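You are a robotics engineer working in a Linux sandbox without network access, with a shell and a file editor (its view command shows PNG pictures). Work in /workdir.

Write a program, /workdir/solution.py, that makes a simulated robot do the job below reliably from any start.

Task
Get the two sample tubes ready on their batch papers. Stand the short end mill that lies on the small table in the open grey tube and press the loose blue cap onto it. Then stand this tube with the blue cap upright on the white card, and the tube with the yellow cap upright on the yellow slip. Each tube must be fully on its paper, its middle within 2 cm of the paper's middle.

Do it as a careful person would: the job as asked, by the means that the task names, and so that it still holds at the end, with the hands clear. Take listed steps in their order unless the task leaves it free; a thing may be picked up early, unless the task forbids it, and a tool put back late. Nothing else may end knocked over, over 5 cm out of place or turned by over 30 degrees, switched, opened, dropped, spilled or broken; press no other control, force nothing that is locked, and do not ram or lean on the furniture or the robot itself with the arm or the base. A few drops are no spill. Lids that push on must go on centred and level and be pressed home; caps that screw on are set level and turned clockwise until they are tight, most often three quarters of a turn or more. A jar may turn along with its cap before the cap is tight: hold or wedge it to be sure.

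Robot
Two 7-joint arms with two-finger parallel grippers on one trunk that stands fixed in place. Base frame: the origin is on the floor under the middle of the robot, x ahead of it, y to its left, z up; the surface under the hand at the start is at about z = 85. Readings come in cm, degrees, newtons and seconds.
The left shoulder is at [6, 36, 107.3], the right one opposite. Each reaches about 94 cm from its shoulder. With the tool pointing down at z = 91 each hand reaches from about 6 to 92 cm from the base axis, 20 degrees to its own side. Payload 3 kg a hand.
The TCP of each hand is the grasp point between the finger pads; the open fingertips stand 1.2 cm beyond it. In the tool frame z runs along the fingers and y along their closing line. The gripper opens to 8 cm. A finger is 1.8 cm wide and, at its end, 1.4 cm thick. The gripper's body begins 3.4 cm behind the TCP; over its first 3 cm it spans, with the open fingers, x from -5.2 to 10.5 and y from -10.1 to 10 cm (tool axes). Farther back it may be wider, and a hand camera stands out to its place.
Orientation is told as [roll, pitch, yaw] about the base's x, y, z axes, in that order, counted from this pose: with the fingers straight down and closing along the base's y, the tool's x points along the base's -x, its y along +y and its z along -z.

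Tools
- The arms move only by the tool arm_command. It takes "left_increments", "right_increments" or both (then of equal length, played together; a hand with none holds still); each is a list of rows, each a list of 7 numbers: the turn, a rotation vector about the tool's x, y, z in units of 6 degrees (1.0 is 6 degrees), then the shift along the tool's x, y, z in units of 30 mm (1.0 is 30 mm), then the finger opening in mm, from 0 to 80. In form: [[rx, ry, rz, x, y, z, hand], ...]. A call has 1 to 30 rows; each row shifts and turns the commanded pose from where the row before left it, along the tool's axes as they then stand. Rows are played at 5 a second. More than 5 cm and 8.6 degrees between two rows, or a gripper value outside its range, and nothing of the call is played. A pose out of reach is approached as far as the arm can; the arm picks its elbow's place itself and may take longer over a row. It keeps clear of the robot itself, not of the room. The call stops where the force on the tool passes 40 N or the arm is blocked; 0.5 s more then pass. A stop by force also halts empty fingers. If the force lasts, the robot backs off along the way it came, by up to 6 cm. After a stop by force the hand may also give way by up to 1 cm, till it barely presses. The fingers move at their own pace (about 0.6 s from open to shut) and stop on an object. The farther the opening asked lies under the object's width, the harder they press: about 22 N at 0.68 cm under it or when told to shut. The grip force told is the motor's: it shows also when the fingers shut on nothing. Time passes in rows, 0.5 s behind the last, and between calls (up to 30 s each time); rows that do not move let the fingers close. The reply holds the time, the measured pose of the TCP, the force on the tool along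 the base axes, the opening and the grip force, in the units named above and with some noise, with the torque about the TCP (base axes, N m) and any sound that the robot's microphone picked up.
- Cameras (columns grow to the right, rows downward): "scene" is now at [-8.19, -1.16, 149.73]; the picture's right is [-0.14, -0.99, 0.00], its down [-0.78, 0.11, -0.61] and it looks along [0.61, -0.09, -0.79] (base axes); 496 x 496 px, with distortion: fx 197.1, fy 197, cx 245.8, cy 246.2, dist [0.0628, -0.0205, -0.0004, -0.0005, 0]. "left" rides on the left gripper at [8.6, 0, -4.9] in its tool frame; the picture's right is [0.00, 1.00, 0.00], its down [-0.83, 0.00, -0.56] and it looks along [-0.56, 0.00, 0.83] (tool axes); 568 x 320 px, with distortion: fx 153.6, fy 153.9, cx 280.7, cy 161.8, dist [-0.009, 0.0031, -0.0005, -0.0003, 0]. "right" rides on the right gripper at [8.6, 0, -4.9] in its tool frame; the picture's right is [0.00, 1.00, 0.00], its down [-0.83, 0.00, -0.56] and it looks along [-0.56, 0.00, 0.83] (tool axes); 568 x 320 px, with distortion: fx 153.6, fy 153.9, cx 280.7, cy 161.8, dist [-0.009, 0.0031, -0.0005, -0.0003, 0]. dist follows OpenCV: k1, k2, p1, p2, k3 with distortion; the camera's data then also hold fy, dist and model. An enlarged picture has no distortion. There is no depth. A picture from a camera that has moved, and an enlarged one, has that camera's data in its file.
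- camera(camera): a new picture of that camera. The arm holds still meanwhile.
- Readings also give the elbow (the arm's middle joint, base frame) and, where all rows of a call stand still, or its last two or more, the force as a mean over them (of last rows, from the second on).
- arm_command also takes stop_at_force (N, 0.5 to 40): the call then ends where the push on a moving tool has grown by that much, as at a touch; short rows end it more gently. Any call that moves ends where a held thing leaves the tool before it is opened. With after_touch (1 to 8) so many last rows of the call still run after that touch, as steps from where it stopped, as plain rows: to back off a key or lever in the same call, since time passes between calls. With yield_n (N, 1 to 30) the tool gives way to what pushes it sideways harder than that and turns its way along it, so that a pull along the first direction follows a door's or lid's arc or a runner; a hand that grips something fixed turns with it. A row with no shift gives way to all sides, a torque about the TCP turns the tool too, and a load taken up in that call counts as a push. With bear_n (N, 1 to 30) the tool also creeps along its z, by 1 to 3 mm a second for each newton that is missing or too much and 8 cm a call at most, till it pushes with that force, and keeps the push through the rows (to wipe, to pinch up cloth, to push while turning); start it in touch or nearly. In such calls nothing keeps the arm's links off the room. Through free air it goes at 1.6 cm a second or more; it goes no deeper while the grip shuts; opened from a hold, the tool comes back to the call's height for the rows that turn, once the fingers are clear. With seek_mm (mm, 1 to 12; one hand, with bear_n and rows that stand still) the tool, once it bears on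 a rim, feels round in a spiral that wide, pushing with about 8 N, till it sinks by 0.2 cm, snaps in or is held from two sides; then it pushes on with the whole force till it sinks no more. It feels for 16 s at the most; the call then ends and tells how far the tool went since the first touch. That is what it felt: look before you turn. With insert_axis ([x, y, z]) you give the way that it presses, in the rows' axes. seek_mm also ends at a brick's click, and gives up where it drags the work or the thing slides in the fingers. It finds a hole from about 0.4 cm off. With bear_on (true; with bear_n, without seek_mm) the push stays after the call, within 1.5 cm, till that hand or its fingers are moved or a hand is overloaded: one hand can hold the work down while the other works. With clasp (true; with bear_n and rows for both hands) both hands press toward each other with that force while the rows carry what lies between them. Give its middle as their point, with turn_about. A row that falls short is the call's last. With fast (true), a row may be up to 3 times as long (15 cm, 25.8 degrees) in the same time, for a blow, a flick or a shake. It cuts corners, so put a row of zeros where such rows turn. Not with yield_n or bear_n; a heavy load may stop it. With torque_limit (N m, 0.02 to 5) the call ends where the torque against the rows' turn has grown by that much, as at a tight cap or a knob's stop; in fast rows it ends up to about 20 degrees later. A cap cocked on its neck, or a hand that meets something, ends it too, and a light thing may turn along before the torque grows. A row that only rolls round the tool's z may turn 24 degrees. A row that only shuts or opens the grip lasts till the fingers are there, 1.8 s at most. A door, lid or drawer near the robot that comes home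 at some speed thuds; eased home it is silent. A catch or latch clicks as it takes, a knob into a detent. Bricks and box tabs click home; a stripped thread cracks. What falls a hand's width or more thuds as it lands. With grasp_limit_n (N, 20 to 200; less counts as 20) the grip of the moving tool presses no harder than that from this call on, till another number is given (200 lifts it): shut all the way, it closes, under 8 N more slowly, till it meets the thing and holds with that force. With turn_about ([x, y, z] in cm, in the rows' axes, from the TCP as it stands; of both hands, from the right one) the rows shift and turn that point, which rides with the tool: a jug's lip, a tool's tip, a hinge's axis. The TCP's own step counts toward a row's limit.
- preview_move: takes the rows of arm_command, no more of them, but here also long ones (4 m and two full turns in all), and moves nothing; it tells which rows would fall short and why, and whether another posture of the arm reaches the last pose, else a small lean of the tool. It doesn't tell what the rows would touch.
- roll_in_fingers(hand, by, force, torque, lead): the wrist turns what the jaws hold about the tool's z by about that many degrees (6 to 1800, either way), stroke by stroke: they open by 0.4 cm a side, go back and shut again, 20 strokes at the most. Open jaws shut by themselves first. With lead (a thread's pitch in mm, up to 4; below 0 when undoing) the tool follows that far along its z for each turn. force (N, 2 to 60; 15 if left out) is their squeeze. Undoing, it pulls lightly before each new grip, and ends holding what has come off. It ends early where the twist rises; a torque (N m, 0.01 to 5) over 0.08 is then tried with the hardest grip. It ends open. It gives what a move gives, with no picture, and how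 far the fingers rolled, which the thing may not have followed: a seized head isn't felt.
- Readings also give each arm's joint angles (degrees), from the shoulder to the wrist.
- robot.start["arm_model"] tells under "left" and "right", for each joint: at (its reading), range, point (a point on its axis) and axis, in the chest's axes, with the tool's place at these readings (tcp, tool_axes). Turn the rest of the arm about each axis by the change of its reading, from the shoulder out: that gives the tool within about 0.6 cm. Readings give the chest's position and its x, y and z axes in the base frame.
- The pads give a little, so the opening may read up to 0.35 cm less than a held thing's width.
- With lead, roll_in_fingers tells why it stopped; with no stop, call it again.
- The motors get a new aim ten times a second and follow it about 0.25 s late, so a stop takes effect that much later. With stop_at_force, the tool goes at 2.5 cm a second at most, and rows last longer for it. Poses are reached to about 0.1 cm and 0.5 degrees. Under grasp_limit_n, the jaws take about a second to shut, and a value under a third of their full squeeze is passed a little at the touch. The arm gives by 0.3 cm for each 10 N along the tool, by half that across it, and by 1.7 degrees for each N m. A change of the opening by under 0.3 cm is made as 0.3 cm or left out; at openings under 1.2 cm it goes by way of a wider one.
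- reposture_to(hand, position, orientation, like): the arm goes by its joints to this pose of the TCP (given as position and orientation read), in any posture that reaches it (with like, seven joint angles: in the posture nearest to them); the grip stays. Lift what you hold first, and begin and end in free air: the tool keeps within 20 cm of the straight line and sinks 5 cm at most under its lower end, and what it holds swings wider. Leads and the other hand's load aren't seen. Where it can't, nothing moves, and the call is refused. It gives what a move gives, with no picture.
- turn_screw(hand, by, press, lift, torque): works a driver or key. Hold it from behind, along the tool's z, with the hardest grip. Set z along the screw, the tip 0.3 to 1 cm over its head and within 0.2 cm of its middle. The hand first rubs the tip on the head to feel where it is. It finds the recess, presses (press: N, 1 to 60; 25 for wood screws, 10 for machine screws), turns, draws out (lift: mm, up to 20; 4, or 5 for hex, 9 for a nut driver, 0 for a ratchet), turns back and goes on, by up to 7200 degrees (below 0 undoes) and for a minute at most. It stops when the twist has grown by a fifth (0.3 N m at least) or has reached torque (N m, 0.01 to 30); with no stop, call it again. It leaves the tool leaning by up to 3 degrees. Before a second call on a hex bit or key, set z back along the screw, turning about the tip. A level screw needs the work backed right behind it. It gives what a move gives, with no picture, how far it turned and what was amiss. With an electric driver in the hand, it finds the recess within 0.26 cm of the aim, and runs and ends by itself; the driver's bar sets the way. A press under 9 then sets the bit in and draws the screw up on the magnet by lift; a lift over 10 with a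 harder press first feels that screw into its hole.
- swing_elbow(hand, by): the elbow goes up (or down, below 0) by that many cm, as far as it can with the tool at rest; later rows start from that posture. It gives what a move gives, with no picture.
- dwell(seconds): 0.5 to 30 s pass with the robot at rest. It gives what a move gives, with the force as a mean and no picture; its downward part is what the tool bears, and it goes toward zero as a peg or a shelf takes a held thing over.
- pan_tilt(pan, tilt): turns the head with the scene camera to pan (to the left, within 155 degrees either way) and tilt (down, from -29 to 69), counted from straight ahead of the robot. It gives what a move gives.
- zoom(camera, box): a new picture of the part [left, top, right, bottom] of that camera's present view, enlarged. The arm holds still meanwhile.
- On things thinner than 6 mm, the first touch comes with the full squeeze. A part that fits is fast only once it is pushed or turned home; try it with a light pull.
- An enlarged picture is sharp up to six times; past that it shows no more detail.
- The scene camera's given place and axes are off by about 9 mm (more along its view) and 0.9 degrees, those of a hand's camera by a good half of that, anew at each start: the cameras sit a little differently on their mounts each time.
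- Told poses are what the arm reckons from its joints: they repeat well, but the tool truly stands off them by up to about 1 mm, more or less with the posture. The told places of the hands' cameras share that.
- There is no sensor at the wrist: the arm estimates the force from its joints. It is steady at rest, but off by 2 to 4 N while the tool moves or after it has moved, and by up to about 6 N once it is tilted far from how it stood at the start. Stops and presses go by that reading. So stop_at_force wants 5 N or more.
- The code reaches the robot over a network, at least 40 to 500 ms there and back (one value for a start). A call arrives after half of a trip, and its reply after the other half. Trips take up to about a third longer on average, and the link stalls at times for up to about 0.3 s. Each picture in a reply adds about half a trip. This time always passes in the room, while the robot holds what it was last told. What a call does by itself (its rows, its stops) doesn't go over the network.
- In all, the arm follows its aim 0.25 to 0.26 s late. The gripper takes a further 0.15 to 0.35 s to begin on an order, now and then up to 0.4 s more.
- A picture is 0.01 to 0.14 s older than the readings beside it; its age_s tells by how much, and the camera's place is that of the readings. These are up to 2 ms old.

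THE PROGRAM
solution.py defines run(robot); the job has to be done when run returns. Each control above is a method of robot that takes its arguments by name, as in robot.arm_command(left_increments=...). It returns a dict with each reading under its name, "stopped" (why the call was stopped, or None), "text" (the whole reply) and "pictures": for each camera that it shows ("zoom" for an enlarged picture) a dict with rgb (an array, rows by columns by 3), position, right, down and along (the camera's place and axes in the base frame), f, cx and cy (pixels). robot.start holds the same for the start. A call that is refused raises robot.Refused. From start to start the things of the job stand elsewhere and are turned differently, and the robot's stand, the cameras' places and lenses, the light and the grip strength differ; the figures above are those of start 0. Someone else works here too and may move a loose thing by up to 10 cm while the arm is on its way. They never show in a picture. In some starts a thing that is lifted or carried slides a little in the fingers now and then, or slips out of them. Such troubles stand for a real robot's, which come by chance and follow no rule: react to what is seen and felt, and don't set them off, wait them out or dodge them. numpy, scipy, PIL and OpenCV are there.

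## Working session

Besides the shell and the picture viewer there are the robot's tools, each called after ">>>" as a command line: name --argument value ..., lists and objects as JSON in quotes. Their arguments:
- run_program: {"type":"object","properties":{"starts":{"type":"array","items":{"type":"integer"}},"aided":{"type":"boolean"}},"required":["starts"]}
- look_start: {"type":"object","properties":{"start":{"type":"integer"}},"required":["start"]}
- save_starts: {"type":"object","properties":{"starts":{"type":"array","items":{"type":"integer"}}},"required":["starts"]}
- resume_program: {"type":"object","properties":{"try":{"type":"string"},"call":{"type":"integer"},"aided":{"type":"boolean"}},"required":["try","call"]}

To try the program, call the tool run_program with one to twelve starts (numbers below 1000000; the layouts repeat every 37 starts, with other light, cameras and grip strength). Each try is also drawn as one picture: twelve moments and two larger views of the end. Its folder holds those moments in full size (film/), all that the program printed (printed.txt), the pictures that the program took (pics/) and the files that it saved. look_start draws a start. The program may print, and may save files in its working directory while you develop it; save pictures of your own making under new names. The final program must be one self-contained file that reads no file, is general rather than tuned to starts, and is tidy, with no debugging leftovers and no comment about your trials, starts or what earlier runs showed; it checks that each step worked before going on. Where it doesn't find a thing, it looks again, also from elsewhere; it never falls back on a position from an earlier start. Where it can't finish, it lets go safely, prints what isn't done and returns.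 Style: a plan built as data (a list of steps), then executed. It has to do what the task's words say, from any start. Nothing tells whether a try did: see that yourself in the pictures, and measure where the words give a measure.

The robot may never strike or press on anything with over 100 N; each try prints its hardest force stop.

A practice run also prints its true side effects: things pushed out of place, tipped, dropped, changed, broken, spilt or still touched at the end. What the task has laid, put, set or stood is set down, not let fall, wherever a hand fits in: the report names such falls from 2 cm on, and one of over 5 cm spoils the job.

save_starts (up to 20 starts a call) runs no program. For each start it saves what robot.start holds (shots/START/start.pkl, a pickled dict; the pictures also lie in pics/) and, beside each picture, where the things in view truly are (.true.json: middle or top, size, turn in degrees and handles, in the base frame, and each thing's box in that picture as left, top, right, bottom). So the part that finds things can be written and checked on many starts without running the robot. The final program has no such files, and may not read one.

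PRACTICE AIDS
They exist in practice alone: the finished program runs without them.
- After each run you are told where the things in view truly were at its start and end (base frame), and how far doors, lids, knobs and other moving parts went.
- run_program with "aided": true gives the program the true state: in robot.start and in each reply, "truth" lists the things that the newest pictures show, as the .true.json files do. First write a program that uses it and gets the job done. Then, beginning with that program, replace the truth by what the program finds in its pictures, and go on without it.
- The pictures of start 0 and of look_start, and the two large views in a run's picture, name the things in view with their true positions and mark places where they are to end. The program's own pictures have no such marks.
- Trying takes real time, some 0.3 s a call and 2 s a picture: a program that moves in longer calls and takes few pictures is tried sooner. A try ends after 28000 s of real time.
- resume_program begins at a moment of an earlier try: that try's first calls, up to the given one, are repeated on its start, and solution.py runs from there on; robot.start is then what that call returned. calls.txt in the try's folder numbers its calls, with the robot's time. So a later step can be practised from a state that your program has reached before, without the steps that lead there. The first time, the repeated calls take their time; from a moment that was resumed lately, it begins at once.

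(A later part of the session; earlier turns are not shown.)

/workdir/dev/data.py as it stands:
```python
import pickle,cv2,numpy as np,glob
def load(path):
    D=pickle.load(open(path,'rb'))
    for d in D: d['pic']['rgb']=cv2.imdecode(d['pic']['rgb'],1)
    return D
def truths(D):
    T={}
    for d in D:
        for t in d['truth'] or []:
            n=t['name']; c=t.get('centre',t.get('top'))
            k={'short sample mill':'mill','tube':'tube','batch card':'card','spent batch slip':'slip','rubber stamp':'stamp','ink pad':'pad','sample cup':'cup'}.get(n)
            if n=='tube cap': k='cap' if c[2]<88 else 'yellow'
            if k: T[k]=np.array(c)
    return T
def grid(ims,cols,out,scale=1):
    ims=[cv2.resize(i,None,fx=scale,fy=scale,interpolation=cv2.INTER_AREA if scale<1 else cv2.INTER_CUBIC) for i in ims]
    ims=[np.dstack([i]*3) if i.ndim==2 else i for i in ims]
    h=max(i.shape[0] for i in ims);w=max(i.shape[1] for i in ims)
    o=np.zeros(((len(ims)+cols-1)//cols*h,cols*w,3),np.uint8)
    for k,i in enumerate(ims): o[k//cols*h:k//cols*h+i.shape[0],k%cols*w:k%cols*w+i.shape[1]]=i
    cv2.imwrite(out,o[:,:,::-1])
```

```bash
cd /workdir && cat src/c_vision*.py
```

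```text
# ---------------------------------------------------------------- pictures

def shades(rgb):
    """Lightness, blueness and greenness on a log scale, so that steps don't depend on the light."""
    logs = np.log(np.asarray(rgb, np.float32) + 8)
    return logs @ np.float32([[1 / 3, -1, -0.5], [1 / 3, 0, 1], [1 / 3, 1, -0.5]])


class View:
    """An enlarged picture, its shades counted from its background, with its camera's place and axes."""

    def __init__(self, camera, picture, carrier, mounts):
        self.camera, self.carrier, self.mounts = camera, carrier, mounts
        self.shades = shades(picture["rgb"])
        self.size = columns, rows = np.array(self.shades.shape[1::-1])
        self.shades -= np.median(self.shades[rows // 6:-rows // 6:3, columns // 6:-columns // 6:3], axis=(0, 1))
        self.position = np.array(picture["position"], float)
        self.axes = np.column_stack([picture[key] for key in ("right", "down", "along")])
        self.focal, self.middle = picture["f"], np.array([picture["cx"], picture["cy"]])

    def frame(self):
        """The camera's place and axes, corrected by what is known of its mount."""
        error = self.mounts[self.camera]
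        turn = cv2.Rodrigues(self.carrier @ np.radians(error[3:]))[0]
        return self.position + self.carrier @ error[:3], turn @ self.axes

    def project(self, points):
        position, turn = self.frame()
        local = (points - position) @ turn
        return self.middle + self.focal * local[..., :2] / np.maximum(local[..., 2:], 0.1)

    def holds(self, pixels, margin=2):
        return np.all((pixels > margin) & (pixels < self.size - 1 - margin), axis=-1)

    def behind_fingers(self, points):
        x, y, z = np.moveaxis((points - self.position) @ self.carrier, -1, 0)
        return (self.camera in SIDE) & (x < -1.15 * z) & (np.abs(y) > 0.55 * z)

    def scale(self, place):
        """Pixels for each cm at a place."""
        return self.focal / max((place[:3] - self.position) @ self.axes[:, 2], 1.0)


class Eyes:
    """Takes enlarged pictures of given places."""

    def __init__(self, robot):
        self.robot = robot
        self.mounts = {camera: np.zeros(6) for camera in ("scene", *SIDE)}
        self.wide = {hand: robot.start["pictures"][hand] for hand in SIDE}
        robot.pan_tilt(pan=0, tilt=45)
        self.wide["scene"] = robot.camera(camera="scene")["pictures"]["scene"]

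    def view(self, camera, points, reply):
        """A picture that just holds the points; the reply tells where the hands are."""
        turn = np.eye(3)
        if camera in SIDE:
            (now, turn), (then, first_turn) = tool_frame(reply, camera), tool_frame(self.robot.start, camera)
            points = (points - now) @ turn @ first_turn.T + then
        wide = View(camera, self.wide[camera], np.eye(3), {camera: np.zeros(6)})
        pixels, size = wide.project(points), wide.size - 1
        low, high = np.clip(pixels.min(axis=0), 0, size), np.clip(pixels.max(axis=0), 0, size)
        span = size * np.clip(((high - low) / size).max(), 1 / 6, 1)
        low = np.clip((low + high - span) / 2, 0, size - span)
        box = [int(value) for value in (*low, *(low + span))]
        return View(camera, self.robot.zoom(camera=camera, box=box)["pictures"]["zoom"], turn, self.mounts)


# ---------------------------------------------------------------- measuring things by their outlines

def cylinder(radius, height, bevel=0.0):
    rings = ((radius - bevel, -height / 2), (radius, bevel - height / 2), (radius, height / 2))
    angles = np.linspace(0, 2 * np.pi, 48, endpoint=False)
    return np.array([(size * np.cos(a), size * np.sin(a), z) for size, z in rings for a in angles])


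# A part is a convex body in the thing's own frame (z leads from top to foot), with the weights
# that its edge gives to steps in lightness, blueness, greenness and lightness of either sign.
SHEET = np.array(list(product((-0.5, 0.5), (-0.5, 0.5), (-0.05,)))) * [PAPER_LENGTH, PAPER_WIDTH, 1]
GREY, BLUE, YELLOW = (0, 5, 0, 3.5), (0, 1.8, -0.2, 0.6), (0, -1.4, 0.5, 0.6)
BODY = cylinder(TUBE_RADIUS, TUBE_HEIGHT), GREY
LID = cylinder(CAP_RADIUS, CAP_HEIGHT, 0.08)
PARTS = {
    "card": [(SHEET, (3, 0, 0, 0))],
    "slip": [(SHEET, (1.5, -2.5, 1, 0))],
    "mill": [(cylinder(MILL_RADIUS, MILL_LENGTH, 0.15), (0, -1.5, 0, 3))],
    "cap": [(LID, BLUE)],
    "tube": [BODY],
    "capped": [(LID - [0, 0, CAP_ON_TUBE], BLUE), BODY],
    "yellow": [(LID - [0, 0, CAP_ON_TUBE], YELLOW), BODY],
}


def extent(shape, pose, margin):
    """The corners of a box round a thing."""
    half = np.abs(np.vstack([corners for corners, _ in PARTS[shape]])).max(axis=0) + margin
    return placed(np.array(list(product((-1, 1), repeat=3))) * half, pose)


@dataclass
class Outline:
    """Points along a thing's outline in a view, in the thing's frame, with their normals in the view."""
    view: View
    points: np.ndarray
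    normals: np.ndarray
    weights: np.ndarray

    @classmethod
    def of(cls, view, shape, pose):
        points, normals, weights, in_front = [], [], [], []
        for corners, look in PARTS[shape]:
            pixels = view.project(placed(corners, pose)).astype(np.float32)
            ring = cv2.convexHull(pixels, returnPoints=False)[:, 0]
            ring = np.append(ring, ring[0])
            sides = np.diff(pixels[ring], axis=0)
            run = np.append(0, np.cumsum(np.linalg.norm(sides, axis=1)))
            for place in (np.arange(80) + 0.5) / 80 * run[-1]:
                k = np.searchsorted(run, place) - 1
                length = run[k + 1] - run[k]
                point = corners[ring[k]] + (place - run[k]) / length * (corners[ring[k + 1]] - corners[ring[k]])
                pixel = pixels[ring[k]] + (place - run[k]) / length * sides[k]
                hidden = any(cv2.pointPolygonTest(hull, pixel.tolist(), True) >= -3 for hull in in_front)
                if view.holds(pixel) and not hidden:
                    points.append(point)
                    normals.append(sides[k, ::-1] * [1, -1] / length)
                    weights.append(look)
            in_front.append(pixels[ring])
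        return cls(view, np.reshape(points, (-1, 3)), np.reshape(normals, (-1, 2)), np.reshape(weights, (-1, 4)))

    def reach(self, pose):
        """Where each point lies along its normal, in pixels, with the thing at this pose."""
        return np.sum(self.view.project(placed(self.points, pose)) * self.normals, axis=1)

    def edge_strengths(self, pose, half, blur):
        """How much like the thing's edge the view is, at each pixel up to half along each normal."""
        margin = int(3 * blur) + 1
        out, along = np.arange(-half - margin, half + margin + 1), np.linspace(-3, 3, 5)
        normals, tangents = self.normals[:, None, None], self.normals[:, None, None, ::-1] * [1, -1]
        where = self.view.project(placed(self.points, pose))[:, None, None]
        where = np.float32(where + out[:, None, None] * normals + along[:, None] * tangents)
        strips = cv2.remap(self.view.shades, where.reshape(len(where), -1, 2), None, cv2.INTER_LINEAR,
                           borderMode=cv2.BORDER_REPLICATE).reshape(*where.shape[:3], 3).mean(axis=2)
        steps = -3 * blur * ndimage.gaussian_filter1d(strips, blur, axis=1, order=1)[:, margin:-margin]
        steps = np.concatenate([steps, np.abs(steps[..., :1])], axis=-1)
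        return np.maximum(np.einsum("nkc,nc->nk", steps, self.weights), 0)

    def trace(self, pose, within):
        """Finds the edge near each point; returns its place along the normal and the trust in it."""
        half = int(max(3, within * self.view.scale(pose)))
        strengths = self.edge_strengths(pose, half, 1.3)
        best = strengths.argmax(axis=1)
        inner = np.clip(best, 1, 2 * half - 1)
        before, peak, after = (strengths[np.arange(len(best)), inner + k] for k in (-1, 0, 1))
        fraction = np.clip((after - before) / (2 * (2 * peak - before - after) + 1e-6), -0.5, 0.5)
        trust = np.where(best == inner, np.clip(2 * peak - 0.3, 0, 1), 0)
        return self.reach(pose) + inner + fraction - half, trust

    def support(self, pose, at, trust):
        """The share of the outline that the traced edges bear out."""
        return np.mean(trust * (np.abs(self.reach(pose) - at) < 1.8))


def outlines(views, shape, pose):
    return [line for line in (Outline.of(view, shape, pose) for view in views) if len(line.points) >= 25]


def search_pose(views, shape, pose, freedoms):
    """The pose within the freedoms (changes of pose, each at its full size) whose outline has most edge."""
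    for share in (1.0, 0.3):
        amounts = np.linspace(-share, share, 15 if len(freedoms) < 4 else 11)
        grid = np.array(list(product(amounts, repeat=len(freedoms))))
        scores = -0.02 * np.sum(grid ** 2, axis=1)
        for line in outlines(views, shape, pose):
            rates = np.array([line.reach(pose + 0.05 * way) - line.reach(pose) for way in freedoms]) / 0.05
            moves = grid @ rates
            half, blur = int(np.abs(moves).max()) + 1, max(1.3, share * np.abs(rates).max() / 14)
            edges = np.tanh(line.edge_strengths(pose, half, blur))
            scores += edges[np.arange(len(edges)), np.rint(moves).astype(int) + half].mean(axis=1)
        pose = pose + grid[scores.argmax()] @ freedoms
    return pose


def softened(misses, trust):
    """Misses in pixels, weighted so that stray edges count little."""
    return trust * np.sign(misses) * np.sqrt(np.log1p(misses ** 2))


def fit_pose(views, shape, pose, freedoms):
    """Returns the pose that fits the edges best and the share of the outline that bears it out."""
    freedoms = np.array(freedoms, float)
    pose, support = search_pose(views, shape, pose, freedoms), 0.0
    for _ in range(2):
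        traced = [(line, *line.trace(pose, 0.1)) for line in outlines(views, shape, pose)]
        if not traced:
            break

        def misfit(amounts):
            moved = pose + amounts @ freedoms
            return np.concatenate([amounts, *(softened(line.reach(moved) - at, trust) for line, at, trust in traced)])

        pose = pose + least_squares(misfit, np.zeros(len(freedoms))).x @ freedoms
        support = np.mean([line.support(pose, at, trust) for line, at, trust in traced])
    return pose, support


def on_table(shape, pose, reach):
    """The freedoms of a thing that rests on the table."""
    freedoms = [pose_of(reach, 0, 0), pose_of(0, reach, 0)]
    return freedoms + [pose_of(0, 0, 0, 8)] if lies(pose) or shape in PAPERS else freedoms


def pivoted(pose, tool, angle):
    """The pose of a held thing after it has turned on the pads."""
    return Hold.between(tool, pose).thing(shifted(tool, pitch=angle))


def in_fingers(tool, pose):
    """The freedoms of a held thing: to slide across and along, to seem a little off centre, and to pivot."""
    slides = [pose_of(*size * axis) for size, axis in zip((0.6, 0.25, 0.8), axes(pose).T)]
    return [*slides, 10 * (pivoted(pose, tool, 1) - pose)]


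def fit_held(views, shape, tool, expected):
    """Like fit_pose, for a held thing that may have slid or pivoted a long way."""
    starts = [shifted(expected, *slide * axes(expected)[:, 2]) for slide in (0.0, 1.5, 3.0)]
    starts += [pivoted(expected, tool, angle) for angle in (-30, -15, 15, 30)]
    fits = [fit_pose(views, shape, start, in_fingers(tool, start)) for start in starts]
    return max(fits, key=lambda fit: fit[1] + 0.08 * (fit is fits[0]))


def fit_mounts(views, things, mounts):
    """Corrects the cameras' mounts so that all views agree on where the papers lie; tells whether they do."""
    sizes = np.concatenate([np.repeat((0.9, 0.9) if camera == "scene" else (0.5, 0.5), 3) for camera in mounts])
    values = np.zeros(len(sizes) + 6)

    def adopt(values):
        for k, camera in enumerate(mounts):
            mounts[camera] = values[6 * k:6 * k + 6]
        changes = zip(PAPERS, values[-6:].reshape(2, 3))
        return {name: shifted(things[name], x, y, yaw=yaw) for name, (x, y, yaw) in changes}

    for doubt, within in ((1.0, 0.3), (0.5, 0.3), (0.2, 0.15)):
        poses, traced = adopt(values), []
        for view, name in product(views, PAPERS):
            reach = doubt * (6.0 if view.camera == "scene" else 4.0)
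            pose, _ = fit_pose([view], name, poses[name], on_table(name, poses[name], reach))
            for line in outlines([view], name, pose):
                at, trust = line.trace(pose, within)
                if trust.mean() > 0.5:
                    traced.append((name, line, at, trust))

        def misfit(values):
            poses = adopt(values)
            misses = [softened(line.reach(poses[name]) - at, trust) for name, line, at, trust in traced]
            return np.concatenate([values[:-6] / sizes, *misses])

        values = least_squares(misfit, values).x
    things.update(adopt(values))
    agreeing = [line.view.camera for name, line, at, trust in traced if line.support(things[name], at, trust) > 0.5]
    return all(agreeing.count(camera) >= (3 if camera in SIDE else 2) for camera in mounts)


# ---------------------------------------------------------------- finding things on the table

CELL = 0.25
CELLS = np.stack(np.meshgrid(np.arange(12, 100, CELL), np.arange(-54, 54, CELL), indexing="ij"), -1)


def ramp(value, low, high):
    return np.clip((value - low) / (high - low), 0, 1)


def against_surroundings(picture, width):
    coarse = cv2.medianBlur(np.uint8(np.clip(80 * picture + 128, 0, 255)), min(int(width) // 2 * 2 + 1, 251))
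    return np.moveaxis(picture - (np.float32(coarse) - 128) / 80, -1, 0)


def materials(view):
    """How much each pixel looks like each material, from 0 to 1."""
    picture = cv2.GaussianBlur(view.shades, (0, 0), 0.7)
    light, blue, green = np.moveaxis(picture, -1, 0)
    scale = view.focal * view.axes[2, 2] / (TABLE - view.position[2])
    wide, fine = against_surroundings(picture, 24 * scale), against_surroundings(picture, 3.5 * scale)
    return {
        "edge": ramp(scale * ndimage.gaussian_gradient_magnitude(light, 0.35 * scale), 0.03, 0.12),
        "white": ramp(wide[0], 0.05, 0.35) * ramp(light, 0.3, 0.6) * ramp(blue, -0.25, -0.12),
        "straw": ramp(blue, -0.15, -0.3) * ramp(green, 0.06, 0.11),
        "yellow": ramp(blue, -0.45, -0.75) * ramp(green, 0.15, 0.25),
        "orange": ramp(blue, -0.25, -0.45) * ramp(green, 0.16, 0.1),
        "blue": ramp(blue, 0.25, 0.5),
        "grey": ramp(blue, 0.04, 0.11) * ramp(blue, 0.5, 0.35),
        "dim": ramp(light, -0.05, -0.25) * ramp(blue, 0.35, 0.2),
        "dark": ramp(light, -0.2, -0.6) * ramp(blue, 0.0, -0.03),
        "streak": ramp(np.abs(fine[0]) - 2 * fine[1], 0.05, 0.3) * ramp(blue, -0.01, -0.08) * ramp(green, 0.11, 0.07),
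    }


@dataclass
class Patch:
    """A level patch of a material that a thing shows, its length along the thing's yaw."""
    material: str
    height: float
    length: float
    width: float
    ahead: float = 0.0
    weight: float = 1.0

    def stencil(self, yaw):
        """Weights over the cells round the thing: the patch counts for it and a rim round that against."""
        half = int((np.hypot(self.length, self.width) / 2 + abs(self.ahead) + 2) / CELL)
        span = np.arange(-half, half + 1) * CELL
        x, y = np.meshgrid(span, span, indexing="ij")
        along = x * np.cos(np.radians(yaw)) + y * np.sin(np.radians(yaw)) - self.ahead
        across = y * np.cos(np.radians(yaw)) - x * np.sin(np.radians(yaw))
        if self.length == self.width:
            outside = np.hypot(along, across) - self.width / 2
        else:
            outside = np.maximum(np.abs(along) - self.length / 2, np.abs(across) - self.width / 2)
        inner, rim = ramp(outside, 0.1, -0.2), ramp(np.abs(outside - 0.9), 0.7, 0.4)
        return self.weight * np.float32(inner / inner.sum() - rim / rim.sum())


@dataclass
class Look:
    """How a thing shows in one way of resting: its patches, the height of its middle and its pitch."""
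    patches: list
    height: float
    yaws: range = range(1)
    pitch: float = 0.0


WALL = [Patch("grey", height, 2.4, 2.4) for height in (1.5, 4.5, 7.0)]
HALF_TURN, FULL_TURN = range(0, 180, 10), range(0, 360, 15)
LOOKS = {
    "table": [Look([Patch("edge", 0, TABLE_DEPTH - 1.8, TABLE_WIDTH - 1.8, weight=-1)], 0, range(-20, 21, 5))],
    "card": [Look([Patch("white", 0, PAPER_LENGTH, PAPER_WIDTH)], 0, HALF_TURN)],
    "slip": [Look([Patch("straw", 0, PAPER_LENGTH, PAPER_WIDTH)], 0, HALF_TURN)],
    "pad": [Look([Patch("blue", 1.2, 6.2, 10, 3.6), Patch("dim", 0.5, 7, 11, -3.6)], 0.8, FULL_TURN)],
    "stamp": [Look([Patch("orange", height, 3, 3) for height in (1.5, 6.0)], 3.9)],
    "cup": [Look([Patch("dark", height, 7, 7, weight=1.5) for height in (2.0, 5.0)], 3.0)],
    "yellow": [Look([Patch("yellow", 9.2, 3.2, 3.2)] * 2 + WALL, TUBE_HEIGHT / 2)],
    "tube": [Look([Patch("blue", 9.2, 3.2, 3.2)] * 2 + WALL, TUBE_HEIGHT / 2), Look(WALL, TUBE_HEIGHT / 2)],
    "cap": [Look([Patch("blue", 0.9, 3.2, 3.2)], CAP_HEIGHT / 2)],
    "mill": [Look([Patch("streak", MILL_RADIUS, MILL_LENGTH, 2 * MILL_RADIUS)], MILL_RADIUS, HALF_TURN, -90.0)],
}


class Overview:
    """The views of a survey, laid over each other as if seen from straight above."""

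    def __init__(self, views):
        self.views, self.materials = views, [materials(view) for view in views]

    def layer(self, patch):
        """For each cell, how well the cameras that see it agree on the patch's material at its height."""
        points = np.dstack([CELLS, np.full(CELLS.shape[:2], TABLE + patch.height)])
        seen = {}
        for view, found in zip(self.views, self.materials):
            values = cv2.remap(found[patch.material], np.float32(view.project(points)), None, cv2.INTER_LINEAR,
                               borderValue=np.nan)
            values[view.behind_fingers(points)] = np.nan
            seen[view.camera] = np.fmax(values, seen.get(view.camera, np.nan))
        stack = np.ma.masked_invalid(list(seen.values()))
        return np.float32((0.7 * stack.mean(axis=0) + 0.3 * stack.min(axis=0)).filled(0))

    def find(self, shape, allowed):
        """The best pose for a thing among the allowed cells, and how well it matches, up to 1."""
        found = []
        for look in LOOKS[shape]:
            layers = [self.layer(patch) for patch in look.patches]
            for yaw in look.yaws:
                match = allowed * np.mean([cv2.filter2D(layer, -1, patch.stencil(yaw), borderType=cv2.BORDER_CONSTANT)
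                                           for layer, patch in zip(layers, look.patches)], axis=0)
                cell = np.unravel_index(match.argmax(), match.shape)
                found.append((pose_of(*CELLS[cell], TABLE + look.height, yaw, look.pitch), match[cell]))
        return max(found, key=lambda candidate: candidate[1])


def open_cells(things):
    """The cells of the table that none of the things takes up."""
    allowed = inside(CELLS, things["table"], TABLE_DEPTH, TABLE_WIDTH) > 1
    for x, y, radius, _ in posts(things):
        allowed &= np.linalg.norm(CELLS - [x, y], axis=-1) > radius + 0.5
    return allowed


def samples(views, points):
    """The shades at the points, from each view that holds them all."""
    pixels = [(view, view.project(points)) for view in views if not view.behind_fingers(points).any()]
    return [cv2.remap(view.shades, np.float32(at)[None], None, cv2.INTER_LINEAR)[0]
            for view, at in pixels if view.holds(at).all()]


def disc(radius, z):
    points = block((-radius, radius), (-radius, radius), (z, z), 0.1)
    return points[np.hypot(*points.T[:2]) < radius]


def content(views, tube):
    """What shows at the grey tube's mouth: the blue cap, the brown end of the mill, or nothing."""
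    mouths = samples(views, placed(disc(1.0, 0.4 - TUBE_HEIGHT / 2), tube))
    if not mouths:
        raise Setback("the mouth of the grey tube is not in view")
    if np.median([np.median(mouth[:, 1]) for mouth in mouths]) > 0.4:
        return "cap"
    spots = [np.ptp(np.percentile(mouth @ [0, 1, 2], (8, 80))) for mouth in mouths]
    return "mill" if np.median(spots) > 0.16 else None


def flutes_on_top(views, mill):
    """The mill's pose with its fluted end, which is the browner one, counted as its top."""
    points = block((-0.25, 0.25), (-0.25, 0.25), (-4, 4), 0.25)
    bluer_foot = sum(along[:, 1] @ np.sign(points[:, 2]) for along in samples(views, placed(points, mill)))
    return mill if bluer_foot >= 0 else end_for_end(mill)


def resting_cap(views, found, likely_yaw):
    """The pose of the loose cap, which after a fall may lie on its side, or on its roof and show its hollow."""
    fits = [fit_pose(views, "cap", found, on_table("cap", found, 0.5))]
    for turn in range(-90, 90, 15) if fits[0][1] < 0.75 else ():
        start = pose_of(*found[:2], TABLE + CAP_RADIUS, likely_yaw + turn, -90)
        fits.append(fit_pose(views, "cap", start, on_table("cap", start, 1.0)))
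    cap, _ = max(fits, key=lambda fit: fit[1])
    faces = samples(views, placed(disc(1.25, -CAP_HEIGHT / 2), cap))
    shaded = [np.ptp(np.percentile(face[:, 0], (10, 90))) > 0.17 for face in faces]
    return shifted(cap, pitch=-180) if not lies(cap) and 2 * sum(shaded) > len(shaded) else cap


def find_things(views, names):
    """Looks for the things in turn, each on the table and where none of the earlier ones is."""
    overview = Overview(views)
    things = {"table": overview.find("table", True)[0]}
    for name in names:
        pose, match = overview.find(name, open_cells(things))
        if match > 0.32:
            things[name] = pose
    return things
```

```bash
cd /workdir && cat dev/hooks.py dev/watch.py dev/off.py dev/build.py; wc -l runs/025_start*/log.txt; head -60 runs/025_start27/log.txt | cut -c1-260
```

```text
# ================= development hooks
import pickle as _pickle, sys as _sys, traceback as _tb, time as _time
np.set_printoptions(precision=2, suppress=True, linewidth=220)
_LOG = open('log.txt', 'w')
_DATA = []
_STATE = {'truth': {}, 'n': 0, 't': 0}
def _log(*a):
    print(f"[{_STATE['n']:3d} {_STATE['t']:6.1f}]", *a, file=_LOG, flush=True)
def _note_truth(reply):
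    items = reply.get('truth') or []
    T = _STATE['truth']
    caps = [t for t in items if t['name'] == 'tube cap']
    tubes = [t for t in items if t['name'] == 'short tool tube']
    for t in items:
        k = {'short sample mill': 'mill', 'batch card': 'card', 'spent batch slip': 'slip', 'rubber stamp': 'stamp', 'ink pad': 'pad', 'sample cup': 'cup', 'tube': 'floor'}.get(t['name'])
        if k: T[k] = t
    if 'cap' not in T and len(caps) == 2 and len(tubes) == 2:
        caps.sort(key=lambda t: t['centre'][2]); T['cap'], T['ycap'] = caps
        tubes.sort(key=lambda t: apart(t['centre'], T['ycap']['centre'])); T['yellow'], T['tube'] = tubes
    elif 'cap' in T:
        for t in tubes:
            k = 'tube' if any(i['name'] == 'tube' for i in items) and np.linalg.norm(np.subtract(t['centre'], T['floor']['top'])) < 4.5 else 'yellow'
            if k == 'yellow' and not any(i['name'] == 'tube' for i in items) and len(tubes) == 1 and apart(t['centre'], T['tube']['centre']) < apart(t['centre'], T['yellow']['centre']): k = 'tube'
            T[k] = t
        for t in caps:
            T['ycap' if np.linalg.norm(np.subtract(t['centre'], T['yellow']['centre'])) < 4.6 else 'cap'] = t
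def _true(name):
    t = _STATE['truth'].get(name)
    return None if t is None else (np.array(t['centre']), t.get('yaw'), t.get('tilt'))
_SEEN = {}
def _moved():
    out = []
    for k in ('mill', 'tube', 'cap', 'yellow', 'card', 'slip', 'stamp', 'cup', 'pad'):
        t = _true(k)
        if t is None: continue
        if k in _SEEN and (np.linalg.norm(t[0] - _SEEN[k][0]) > 0.12 or t[2] != _SEEN[k][2]):
            out.append(f'{k}{t[0]}t{t[2]}'); _SEEN[k] = t
        _SEEN.setdefault(k, t)
    return ' '.join(out)
class _Spy:
    def __init__(self, robot):
        self._r = robot; self.start = dict(robot.start); self.Refused = robot.Refused
        if 'left' not in (self.start.get('pictures') or {}):
            self.start['pictures'] = {h: robot.camera(camera=h)['pictures'][h] for h in SIDE}
    def __getattr__(self, name):
        def call(**kw):
            reply = getattr(self._r, name)(**kw)
            _STATE['n'] += 1; _STATE['t'] = reply.get('t', _STATE['t']); _note_truth(reply)
            if name == 'arm_command':
                _STATE['last'] = {k: v for k, v in reply.items() if k not in ('pictures', 'truth', 'text')}
                extra = [l[:130] for l in reply['text'].split('\n') if not l.startswith(('left_', 'right_', 't:', 'chest', 'head')) and 'joints allow' not in l]
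                for h in SIDE:
                    if h + '_increments' in kw:
                        _log('  ', _where(), h[0], np.array(reply[h + '_position']), np.round(reply[h + '_orientation']), 'F', reply[h + '_contact_force'], 'w', reply[h + '_width'], reply[h + '_grip_force'], 'e%.0f' % reply[h + '_elbow'][1], extra or '', _moved())
            if name == 'swing_elbow': _log('SWING', kw['hand'], reply[kw['hand'] + '_elbow'], reply[kw['hand'] + '_position'], reply['stopped'] or '')
            if name == 'preview_move' and 'short' in reply['text']: _log('PREVIEW', reply['text'][:200])
            if name == 'zoom':
                p = dict(reply['pictures']['zoom']); p['rgb'] = cv2.imencode('.png', p['rgb'])[1]
                _DATA.append(dict(n=_STATE['n'], name=_where(), camera=kw['camera'], pic=p, truth={k: _true(k) for k in _STATE['truth'] if k != 'floor'},
                                  state=_STATE['last']))
            return reply
        return call
def _where():
    f = _sys._getframe(); out = []
    while f:
        if isinstance(f.f_locals.get('self'), Job) and f.f_code.co_name not in ('view', '<listcomp>', '<genexpr>', 'bring', 'wrapper'):
            out.append(f.f_code.co_name + (':' + f.f_locals['name'] if isinstance(f.f_locals.get('name'), str) and not out else ''))
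        f = f.f_back
    return '/'.join(reversed(out))
_run = run
def run(robot):
    _note_truth(robot.start)
    try:
        _run(_Spy(robot))
    except Exception:
        _log(_tb.format_exc()); _print(_tb.format_exc()[-300:])
    finally:
        _pickle.dump(_DATA, open('data.pkl', 'wb'))
_print = print
def print(*a, **k):
    if 'file' not in k: _log('PRINT', *a); a = [str(x)[:110] for x in a]
    _print(*a, **k)

def _err(name, pose, tool=None):
    t = _true(name)
    if t is None: return ''
    e = pose[:3] - t[0]
    return f"err {e if tool is None else axes(tool).T @ e} tilt {t[2]}"
_fit = fit_pose
def fit_pose(views, shape, pose, freedoms):
    p, s = _fit(views, shape, pose, freedoms)
    w = _where()
    if 'survey' not in w and 'check_hold' not in w: _log('FIT', w.split('/')[-1], f'sup {s:.2f} moved', p - pose, _err({'capped': 'tube'}.get(shape, shape), p))
    return p, s
_find = Overview.find
_M = {}
def _find2(self, shape, allowed):
    p, s = _find(self, shape, allowed); _M[shape] = (p, s)
    if 'survey' not in _where(): _log('FIND', shape, p, round(float(s), 2), _err(shape, p))
    return p, s
Overview.find = _find2
_survey = Job.survey
def _survey2(job):
    try: _survey(job)
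    finally:
        _log('SURVEY', job.mouth, ' '.join(f"{k}{job.things.get(k, p)[[0, 1, 3]].round(1)}{s:.2f}" + ('' if k not in job.things or _true(k) is None or apart(job.things[k], _true(k)[0]) < 0.6 else '!!') for k, (p, s) in _M.items()))
Job.survey = _survey2
_two = Job.examine_from_two_sides
def _two2(job, name, hand, pose):
    r = _two(job, name, hand, pose); _log('TWO', name, _err(name, job.things[name], pose)); return r
Job.examine_from_two_sides = _two2
_held = fit_held
def fit_held(views, shape, tool, expected):
    p, s = _held(views, shape, tool, expected)
    _log('FIT', 'hold:' + shape, f'sup {s:.2f} moved', p - expected, _err({'capped': 'tube'}.get(shape, shape), p), 'seen %.0f' % p[4])
    return p, s
_mounts = fit_mounts
def fit_mounts(views, things, mounts):
    ok = _mounts(views, things, mounts); _log('MOUNTS', ok, *mounts.values())
    _pickle.dump(mounts, open('mounts.pkl', 'wb')); return ok
import sys,glob,pickle,time; sys.path.insert(0,'dev')
from data import grid as montage
exec(''.join(open(f).read() for f in sorted(glob.glob('src/*.py'))))
np.set_printoptions(precision=2,suppress=True,linewidth=200)
def load_run(path):
    D=pickle.load(open(path+'/data.pkl','rb')); mounts={c:np.zeros(6) for c in('scene','left','right')}
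    for d in D: d['mounts']=mounts
    return D,mounts
def rgb_of(d): return cv2.imdecode(d['pic']['rgb'],1)
def view_of(d):
    c=d['camera']; p=dict(d['pic']); p['rgb']=rgb_of(d)
    return View(c,p,tool_frame(d['state'],c)[1] if c!='scene' else np.eye(3),d['mounts'])
def tool_of(d):
    p,t=tool_frame(d['state'],d['camera']); return pose_of(*p,np.degrees(np.arctan2(-t[0,1],t[1,1])),np.degrees(np.arctan2(t[2,0],-t[2,2])))
def true_pose(d,name):
    c,yaw,tilt=d['truth'][name]
    if name=='mill' and 45<tilt<135: return pose_of(*c,yaw+90,-90)
    if name in('card','slip'): return pose_of(*c[:2],85,yaw if yaw is not None else 90)
    return pose_of(*c)
def is_capped(d): return apart(d['truth']['cap'][0],d['truth']['tube'][0])<0.5 and d['name'].startswith(('deliver','survey'))
def calibrated(path):
    D,m=load_run(path); f=path+'/mounts.pkl'
    try: m.update(pickle.load(open(f,'rb')))
    except FileNotFoundError:
        th={k:shifted(true_pose(D[0],k),0.7,-0.6,0,2) for k in('card','slip')}
        fit_mounts([view_of(d) for d in D[:10]],th,m); pickle.dump(m,open(f,'wb'))
        print(path[-7:],'paper err',[(th[k]-true_pose(D[0],k))[[0,1,3]] for k in th],*m.values())
    return D,m
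def draw(d,shape,pose,im=None,col=(255,0,0)):
    im=rgb_of(d).copy() if im is None else im; v=view_of(d); l=Outline.of(v,shape,pose)
    for u in v.project(placed(l.points,pose)): cv2.circle(im,(int(round(u[0]*16)),int(round(u[1]*16))),12,col,-1,cv2.LINE_AA,4)
    return im
import os
RUNS=sorted(sum((glob.glob(f'runs/{k}_*') for k in os.environ.get('R','010').split(',')),[]))
import sys,glob
mode=sys.argv[1]
s=''.join(open(f).read() for f in sorted(glob.glob('/workdir/src/*.py')))
if mode!='final': s+=open('/workdir/dev/hooks.py').read()
if mode=='aided': s+=open('/workdir/dev/aided.py').read()
if mode=='dev': s+=open('/workdir/dev/watch.py').read()
open('/workdir/solution.py','w').write(s); compile(s,'solution.py','exec'); print(len(s.split('\n')),'lines')
   195 runs/025_start27/log.txt
   224 runs/025_start28/log.txt
   222 runs/025_start32/log.txt
   206 runs/025_start33/log.txt
   847 total
[  3    2.8]    survey/calibrate/table_views l [ 54.79  25.73 117.84] [ -0.   0. -28.] F [1.2, -0.5, -1.0] w 7.99 0.0 e35  
[  3    2.8]    survey/calibrate/table_views r [ 55.51 -28.   113.8 ] [ 0. -0. 28.] F [0.4, 0.7, -0.6] w 7.99 0.0 e-36  
[  4    4.3]    survey/calibrate/table_views l [ 54.86  26.98 117.43] [ -0.   0. -62.] F [3.1, -2.4, -1.0] w 7.99 0.1 e36  
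[  4    4.3]    survey/calibrate/table_views r [ 55.24 -28.05 115.61] [-0. -0. 63.] F [0.8, 0.0, -0.1] w 7.99 0.1 e-36  
[  5    5.9]    survey/calibrate/table_views l [ 55.02  27.99 117.04] [ -0.   0. -90.] F [0.2, -1.4, -0.5] w 7.99 0.1 e36  
[  5    5.9]    survey/calibrate/table_views r [ 54.97 -28.02 116.96] [-0. -0. 90.] F [0.7, -0.7, -0.8] w 7.99 0.1 e-36  
[  6    6.7]    survey/calibrate/table_views l [ 55.03  27.98 117.01] [ -0.   0. -90.] F [0.1, -1.4, -0.6] w 7.99 0.0 e36  
[  6    6.7]    survey/calibrate/table_views r [ 54.97 -28.02 116.96] [-0. -0. 90.] F [0.7, -0.4, -1.0] w 7.99 0.1 e-36  
[ 11   10.0]    survey/calibrate l [ 66.45  22.26 111.82] [  -0.    0. -117.] F [-0.1, -0.1, 0.0] w 7.99 0.1 e33  
[ 11   10.0]    survey/calibrate r [ 67.59 -28.33 111.67] [  0.   0. 116.] F [-0.3, 0.2, -0.3] w 7.99 0.1 e-34  
[ 12   11.9]    survey/calibrate l [ 80.89  15.04 105.01] [  -0.    0. -150.] F [0.5, -1.8, 0.2] w 7.99 0.1 e28  
[ 12   11.9]    survey/calibrate r [ 83.4  -28.73 105.  ] [  0.  -0. 150.] F [1.1, -0.1, -0.7] w 7.99 0.1 e-33  
[ 13   13.6]    survey/calibrate l [ 81.    14.99 104.99] [  -0.    0. -150.] F [0.5, -2.3, 0.9] w 7.99 0.1 e28  
[ 13   13.6]    survey/calibrate r [ 83.47 -28.69 104.96] [  0.  -0. 150.] F [-0.3, 0.9, 0.3] w 7.99 0.0 e-33  
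[ 16   15.4]    survey/calibrate l [ 80.99  14.92 103.21] [   0.    0. -122.] F [-0.4, -1.7, 0.7] w 7.99 0.0 e28  
[ 16   15.4]    survey/calibrate r [ 83.48 -28.8  103.16] [  0.  -0. 122.] F [1.1, -0.3, 0.2] w 7.99 0.0 e-33  
[ 17   17.0]    survey/calibrate l [ 81.01  15.   100.92] [ -0.   0. -88.] F [-0.3, -2.5, 0.1] w 7.99 0.1 e28  
[ 17   17.0]    survey/calibrate r [ 83.48 -28.75 100.84] [ 0.  0. 88.] F [1.3, 0.1, 1.0] w 7.99 0.0 e-32  
[ 18   18.6]    survey/calibrate l [80.98 14.98 99.09] [ -0.  -0. -60.] F [0.6, -3.1, 1.5] w 7.99 0.0 e27  
[ 18   18.6]    survey/calibrate r [ 83.49 -28.78  98.95] [ 0. -0. 60.] F [0.6, -0.3, 1.3] w 7.99 0.0 e-32  
[ 19   19.4]    survey/calibrate l [80.98 14.98 99.08] [ -0.  -0. -60.] F [0.8, -3.2, 1.5] w 7.99 0.0 e27  
[ 19   19.4]    survey/calibrate r [ 83.49 -28.78  98.97] [ 0. -0. 60.] F [0.9, -0.3, 1.6] w 7.99 0.0 e-32  
[ 22   21.1]    survey/calibrate l [ 81.02  14.99 100.83] [  0.  -0. -32.] F [0.3, -1.1, 1.0] w 7.99 0.1 e27  
[ 22   21.1]    survey/calibrate r [ 83.51 -28.73 100.88] [-0.  0. 32.] F [1.1, -0.3, 0.8] w 7.99 0.0 e-32  
[ 23   22.7]    survey/calibrate l [ 81.02  14.94 103.16] [-0. -0.  3.] F [0.0, -0.9, 1.3] w 7.99 0.1 e27  
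[ 23   22.7]    survey/calibrate r [ 83.52 -28.74 103.16] [-0. -0. -2.] F [1.6, 0.4, 0.3] w 7.99 0.2 e-31  
[ 24   24.2]    survey/calibrate l [ 81.02  14.92 105.07] [ 0.  0. 30.] F [-0.5, -2.5, 0.5] w 7.99 0.1 e27  
[ 24   24.2]    survey/calibrate r [ 83.51 -28.73 105.04] [ -0.  -0. -30.] F [0.1, 0.9, 0.8] w 7.99 0.2 e-32  
[ 25   25.0]    survey/calibrate l [ 81.02  14.94 105.02] [ 0.  0. 30.] F [-0.6, -2.3, 1.1] w 7.99 0.1 e27  
[ 25   25.0]    survey/calibrate r [ 83.52 -28.74 105.03] [ -0.  -0. -30.] F [0.2, 1.3, 1.0] w 7.99 0.1 e-32  
[ 27   25.0] MOUNTS True [ 1.45 -0.02 -0.32 -0.1   0.23  0.09] [-0.12  0.26  0.18 -0.05  0.11  0.26] [ 0.06 -0.07  0.22 -0.24  0.29 -0.17]
[ 28   28.2]    survey/table_views l [ 75.62  16.81 107.63] [0. 0. 3.] F [-0.4, -0.3, 1.5] w 7.99 0.0 e27  
[ 28   28.2]    survey/table_views r [ 77.58 -29.66 107.64] [ 0. -0. -3.] F [0.4, 0.1, 0.9] w 7.99 0.0 e-30  
[ 29   29.8]    survey/table_views l [ 68.99  19.13 110.91] [  0.  -0. -30.] F [-0.1, -2.4, -0.6] w 7.99 0.1 e30  
[ 29   29.8]    survey/table_views r [ 70.26 -30.72 110.92] [-0. -0. 30.] F [-0.2, 1.3, -0.2] w 7.99 0.0 e-32  
[ 30   31.5]    survey/table_views l [ 62.25  21.4  114.38] [  0.   0. -63.] F [1.6, 1.1, 1.2] w 7.99 0.0 e33  
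[ 30   31.5]    survey/table_views r [ 62.84 -31.81 114.31] [-0.  0. 63.] F [0.4, -0.6, 0.0] w 7.99 0.0 e-35  
[ 31   33.1]    survey/table_views l [ 56.87  23.21 117.01] [  0.   0. -90.] F [2.0, -0.8, 1.6] w 7.99 0.1 e36  
[ 31   33.1]    survey/table_views r [ 56.95 -32.74 117.11] [-0.  0. 90.] F [0.5, -0.1, 0.2] w 7.99 0.0 e-37  
[ 32   33.9]    survey/table_views l [ 56.9   23.21 116.98] [  0.   0. -90.] F [1.9, -1.0, 1.6] w 7.99 0.1 e36  
[ 32   33.9]    survey/table_views r [ 56.98 -32.75 117.08] [-0.  0. 90.] F [0.6, -0.2, 0.3] w 7.99 0.1 e-37  
[ 36   33.9] SURVEY None table[65. -5.  0.]0.48 card[ 83.  -29.   89.9]0.90 slip[81.  14.9 89.9]0.91 pad[ 48.  -26.8   0. ]0.76 stamp[ 65. -32.   0.]0.59 cup[45.2 -5.   0. ]0.77 yellow[55.9 15.6  0. ]0.53 tube[68.3  7.3  0. ]0.68 cap[ 69.2 -19.    0. ]0.91 mil
[ 37   39.0]    fill/carry/choose r [ 51.74 -33.48 117.89] [-0.  0. 62.] F [0.1, 0.3, -0.7] w 7.99 0.0 e-39  
[ 38   40.6]    fill/carry/choose r [ 45.25 -34.36 119.08] [-0. -0. 28.] F [-0.7, 0.9, 0.7] w 7.99 0.0 e-39  
[ 39   42.1]    fill/carry/choose r [ 39.98 -35.06 119.96] [-0. -0.  0.] F [1.7, 1.3, 0.4] w 7.99 0.1 e-38  
[ 40   42.9]    fill/carry/choose r [ 39.99 -35.04 119.97] [-0. -0.  0.] F [1.7, 1.5, 0.4] w 7.99 0.1 e-38  
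[ 42   44.5]    fill/carry/take:tube l [ 63.43  14.16 106.61] [  0.   0. -82.] F [1.8, 0.2, 2.5] w 7.99 0.0 e30  
[ 43   46.1]    fill/carry/take:tube l [68.27  7.38 98.79] [  0.   0. -75.] F [0.0, -0.6, 1.2] w 7.99 0.2 e25  
[ 44   46.1] FIT examine:tube sup 0.95 moved [-0.11 -0.06  0.    0.    0.  ] err [ 0.   -0.11  0.  ] tilt 0
[ 45   47.6]    fill/carry/take:tube l [68.16  7.28 98.9 ] [  0.   0. -75.] F [0.5, 0.1, 1.6] w 5.02 0.1 e25  
[ 46   50.8]    fill/carry/take:tube l [68.23  7.32 93.36] [  0.   0. -75.] F [-0.5, 0.0, 0.7] w 5.02 0.1 e24  
[ 47   50.8] FIT examine:tube sup 0.91 moved [ 0.   -0.03  0.    0.    0.  ] err [ 0.01 -0.14  0.  ] tilt 0
[ 48   52.4]    fill/carry/take:tube l [68.15  7.23 92.42] [ -0.  -0. -75.] F [-0.7, -0.1, -1.2] w 5.02 0.0 e24  
[ 49   53.8]    fill/carry/take:tube l [68.16  7.23 92.43] [ -0.  -0. -75.] F [-0.6, -0.1, -1.0] w 2.74 37.2 e24  
[ 50   55.4]    fill/carry/take:tube l [68.22  7.24 93.66] [ -0.  -0. -75.] F [0.3, -0.4, -0.1] w 2.74 37.5 e25  tube[68.1  7.4 90.9]t0
[ 51   55.4] FIT hold:tube sup 0.93 moved [-0.08 -0.02 -0.1   0.   -0.22] err [ 0.04 -0.18  0.01] tilt 0 seen -1
[ 52   62.5]    fill/carry:tube l [62.97 -3.04 93.62] [  0.   0. -75.] F [-0.4, -1.9, 0.1] w 2.74 37.6 e21  tube[62.9 -2.9 90.9]t1
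[ 53   62.5] FIT hold:tube sup 0.87 moved [-0.06 -0.02 -0.1   0.   -1.19] err [ 0.   -0.13 -0.03] tilt 1 seen -1
[ 54   64.0]    fill/carry:tube l [62.97 -3.03 93.62] [  0.   0. -75.] F [-0.1, -1.9, 0.1] w 2.74 36.5 e21  
[ 55   66.2]    fill/carry:tube l [63.01 -3.01 92.45] [  0.   0. -75.] F [-0.5, -2.2, 0.2] w 2.74 37.1 e21 ["stopped in row 8 (left hand): the force on the tool changed by as much as was asked; the commanded pose now lies on the row's line"] tube[62.9 -2.8 89.
```

```bash
cd /workdir && grep -n -E "SURVEY|PREVIEW|PRINT|SWING" runs/025_start27/log.txt | cut -c1-420; echo; grep -n -E "SURVEY|PREVIEW|PRINT|SWING" runs/025_start28/log.txt | cut -c1-420; grep -n -B6 -A3 "fell short" runs/025_start28/log.txt | cut -c1-400
```

```text
42:[ 36   33.9] SURVEY None table[65. -5.  0.]0.48 card[ 83.  -29.   89.9]0.90 slip[81.  14.9 89.9]0.91 pad[ 48.  -26.8   0. ]0.76 stamp[ 65. -32.   0.]0.59 cup[45.2 -5.   0. ]0.77 yellow[55.9 15.6  0. ]0.53 tube[68.3  7.3  0. ]0.68 cap[ 69.2 -19.    0. ]0.91 mill[ 71.7   2.1 180.8]0.55
75:[ 69   78.0] SURVEY None table[65. -5.  0.]0.47 card[ 83.1 -29.   89.9]0.90 slip[81.  14.9 89.8]0.96 pad[ 48. -27.   0.]0.76 stamp[ 65. -32.   0.]0.60 cup[45.2 -5.   0. ]0.80 yellow[55.9 15.6  0. ]0.53 tube[63.  -2.7  0. ]0.69 cap[ 69.2 -19.    0. ]0.91 mill[ 71.6   2.2 180.8]0.66
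80:[ 74   86.5] PREVIEW left hand would fall short: row 12 (row 12: the arm is stretched; short by 2.2 cm and 23.0 degrees; another posture of the arm reaches the last pose)
114:[108  126.9] SURVEY None table[65. -5.  0.]0.47 card[ 83.1 -29.   89.9]0.90 slip[81.  14.9 89.8]0.96 pad[ 48.  -26.8   0. ]0.76 stamp[ 65. -32.   0.]0.57 cup[45. -5.  0.]0.78 yellow[55.9 15.6  0. ]0.53 tube[ 63. -12.   0.]0.68 cap[ 69.2 -19.    0. ]0.91 mill[ 71.6   2.2 180.8]0.59
119:[113  134.7] PREVIEW left hand would fall short: row 11, 12 (row 11: the arm is stretched; short by 0.4 cm and 4.0 degrees; another posture of the arm reaches the last pose)
153:[147  174.9] SURVEY None table[65. -5.  0.]0.48 card[ 83.1 -29.   89.9]0.90 slip[81.  14.9 89.8]0.96 pad[ 48.  -26.8   0. ]0.76 stamp[ 65. -32.   0.]0.61 cup[45.2 -5.   0. ]0.80 yellow[55.9 15.6  0. ]0.53 tube[63.  -2.9  0. ]0.70 cap[ 69.2 -19.    0. ]0.91 mill[ 71.6   2.2 180.7]0.63
158:[152  182.7] PREVIEW left hand would fall short: row 11, 12 (row 11: the arm is stretched; short by 0.5 cm and 6.0 degrees; another posture of the arm reaches the last pose)

42:[ 36   38.7] SURVEY None table[55. -5.  0.]0.45 card[ 73.  -29.   90.1]0.86 slip[70.9 15.  90.1]0.94 pad[ 38. -27.   0.]0.78 stamp[ 55.2 -32.    0. ]0.62 cup[35.  -4.8  0. ]0.74 yellow[46.  23.6  0. ]0.56 tube[72.9 -6.5  0. ]0.69 cap[ 59.2 -19.    0. ]0.87 mill[ 61.7   2.2 180. ]0.72
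44:[ 38   46.4] SWING right [3.19, -41.28, 139.39] [50.57, -33.44, 117.97] 
46:[ 40   49.0] SWING right [-2.7, -41.78, 138.2] [44.71, -34.32, 119.06] 
48:[ 42   51.7] SWING right [-7.38, -41.11, 136.61] [40.06, -34.98, 120.02] 
74:[ 70  101.1] PRINT setback: a hand fell short of its aim
75:[ 71  102.1] SWING right [-7.49, -41.1, 136.59] [40.01, -35.05, 120.05] 
78:[ 73  104.9] SWING right [-4.7, -42.39, 137.49] [42.2, -32.41, 118.74] 
81:[ 75  107.6] SWING right [-0.9, -43.01, 138.42] [44.98, -29.04, 117.07] 
84:[ 77  110.4] SWING right [-0.9, -43.01, 138.42] [44.98, -29.03, 117.07] 
87:[ 79  113.6] SWING left [3.0, 42.49, 139.2] [44.94, 18.9, 116.97] 
88:[ 80  114.6] SWING right [-0.9, -43.01, 138.42] [44.98, -29.04, 117.07] 
91:[ 85  115.5] SURVEY mill table[54.8 -5.   0. ]0.37 card[ 73.  -29.   90.2]0.68 slip[70.9 15.  90.1]0.94 pad[ 38.2 -27.    0. ]0.77 stamp[ 55. -32.   0.]0.55 cup[35.2 -5.   0. ]0.78 yellow[45.7 23.6  0. ]0.45 tube[72.9 -6.5  0. ]0.54 cap[ 59.2 -19.    0. ]0.87 mill[ 55.5 -36.5 120. ]0.21
92:[ 86  120.5] SWING left [3.0, 42.49, 139.2] [44.95, 18.93, 116.97] 
94:[ 88  123.2] SWING left [-1.81, 44.29, 137.91] [42.78, 26.15, 118.26] 
96:[ 90  126.2] SWING left [-7.81, 38.7, 136.81] [39.97, 34.95, 119.9] 
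98:[ 93  128.4] SWING right [-0.9, -43.01, 138.42] [44.98, -29.04, 117.07] 
152:[144  205.8] SURVEY cap table[55. -5.  0.]0.47 card[ 73.1 -29.   90.1]0.86 slip[70.9 15.  90.1]0.94 pad[ 38. -27.   0.]0.78 stamp[ 55.2 -32.    0. ]0.63 cup[35.  -4.8  0. ]0.76 yellow[46.1 23.7  0. ]0.56 tube[73.1 -6.5  0. ]0.69 cap[81.2 -7.2  0. ]0.04 mill[ 52.8 -28.5 160. ]0.21
188:[180  258.7] SURVEY cap table[55. -5.  0.]0.47 card[ 73.1 -29.   90.2]0.52 slip[70.9 15.  90.1]0.94 pad[ 38. -27.   0.]0.78 stamp[ 55.2 -32.    0. ]0.62 cup[35.  -4.8  0. ]0.76 yellow[46.1 23.7  0. ]0.56 tube[ 73.2 -29.    0. ]0.52 cap[ 77.5 -26.    0. ]0.23 mill[ 54.5 -36.2 100. ]0.21
223:[215  311.0] SURVEY cap table[55. -5.  0.]0.47 card[ 73.  -29.   90.2]0.53 slip[70.9 14.9 89.9]0.67 pad[ 38. -27.   0.]0.78 stamp[ 55.2 -32.    0. ]0.63 cup[35.  -4.8  0. ]0.74 yellow[70.9 15.   0. ]0.45 tube[ 73.2 -29.    0. ]0.51 cap[ 77.5 -26.    0. ]0.23 mill[ 52.8 -28.5 160. ]0.21
224:[215  311.0] PRINT all steps done
68-[ 65   88.2] FIT examine:tube sup 0.73 moved [-0.07 -0.03  0.    0.    0.  ] err [-0.03 -0.07  0.  ] tilt 0
69-[ 66   90.3]    fill/lower_mill l [ 72.87  -5.94 103.28] [  2.  88. 107.] F [-1.2, 1.7, -1.1] w 0.9 21.1 e22  mill[73.  -6.6 99.3]t2
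70-[ 67   92.6]    fill/lower_mill l [ 72.79  -5.91 101.23] [ -2.  87. 104.] F [-1.1, -1.2, -1.2] w 0.9 20.6 e22  mill[72.9 -6.6 97.3]t2
71-[ 68   95.9]    fill/lower_mill l [72.8  -5.96 95.51] [  0.  88. 106.] F [-2.4, 1.1, -1.9] w 0.9 21.1 e21  mill[72.9 -6.6 91.6]t2
72-[ 69   97.2]    fill/let_go l [72.8  -5.97 95.52] [  0.  88. 105.] F [-2.4, 1.0, -1.0] w 3.0 0.1 e21  mill[72.9 -6.5 89.8]t0
73-[ 70  101.1]    fill/withdraw l [ 72.73  -5.89 105.95] [ 0. 30. 62.] F [-0.6, 0.7, 0.6] w 3.0 0.1 e23 ['left hand out of reach, approached as far as the arm can: row 16 (row 16: the arm is stretched; short by 0.1 cm and 3.0 degrees)'] 
74:[ 70  101.1] PRINT setback: a hand fell short of its aim
75-[ 71  102.1] SWING right [-7.49, -41.1, 136.59] [40.01, -35.05, 120.05] 
76-[ 72  103.9]    survey/table_views l [ 66.51  -0.4  108.52] [-0. 23. 35.] F [-0.3, 0.8, -0.8] w 8.01 0.0 e21  
77-[ 72  103.9]    survey/table_views r [ 42.2  -32.38 118.75] [ 0.  0. 27.] F [0.0, 1.7, -0.5] w 8.01 0.0 e-42  
```

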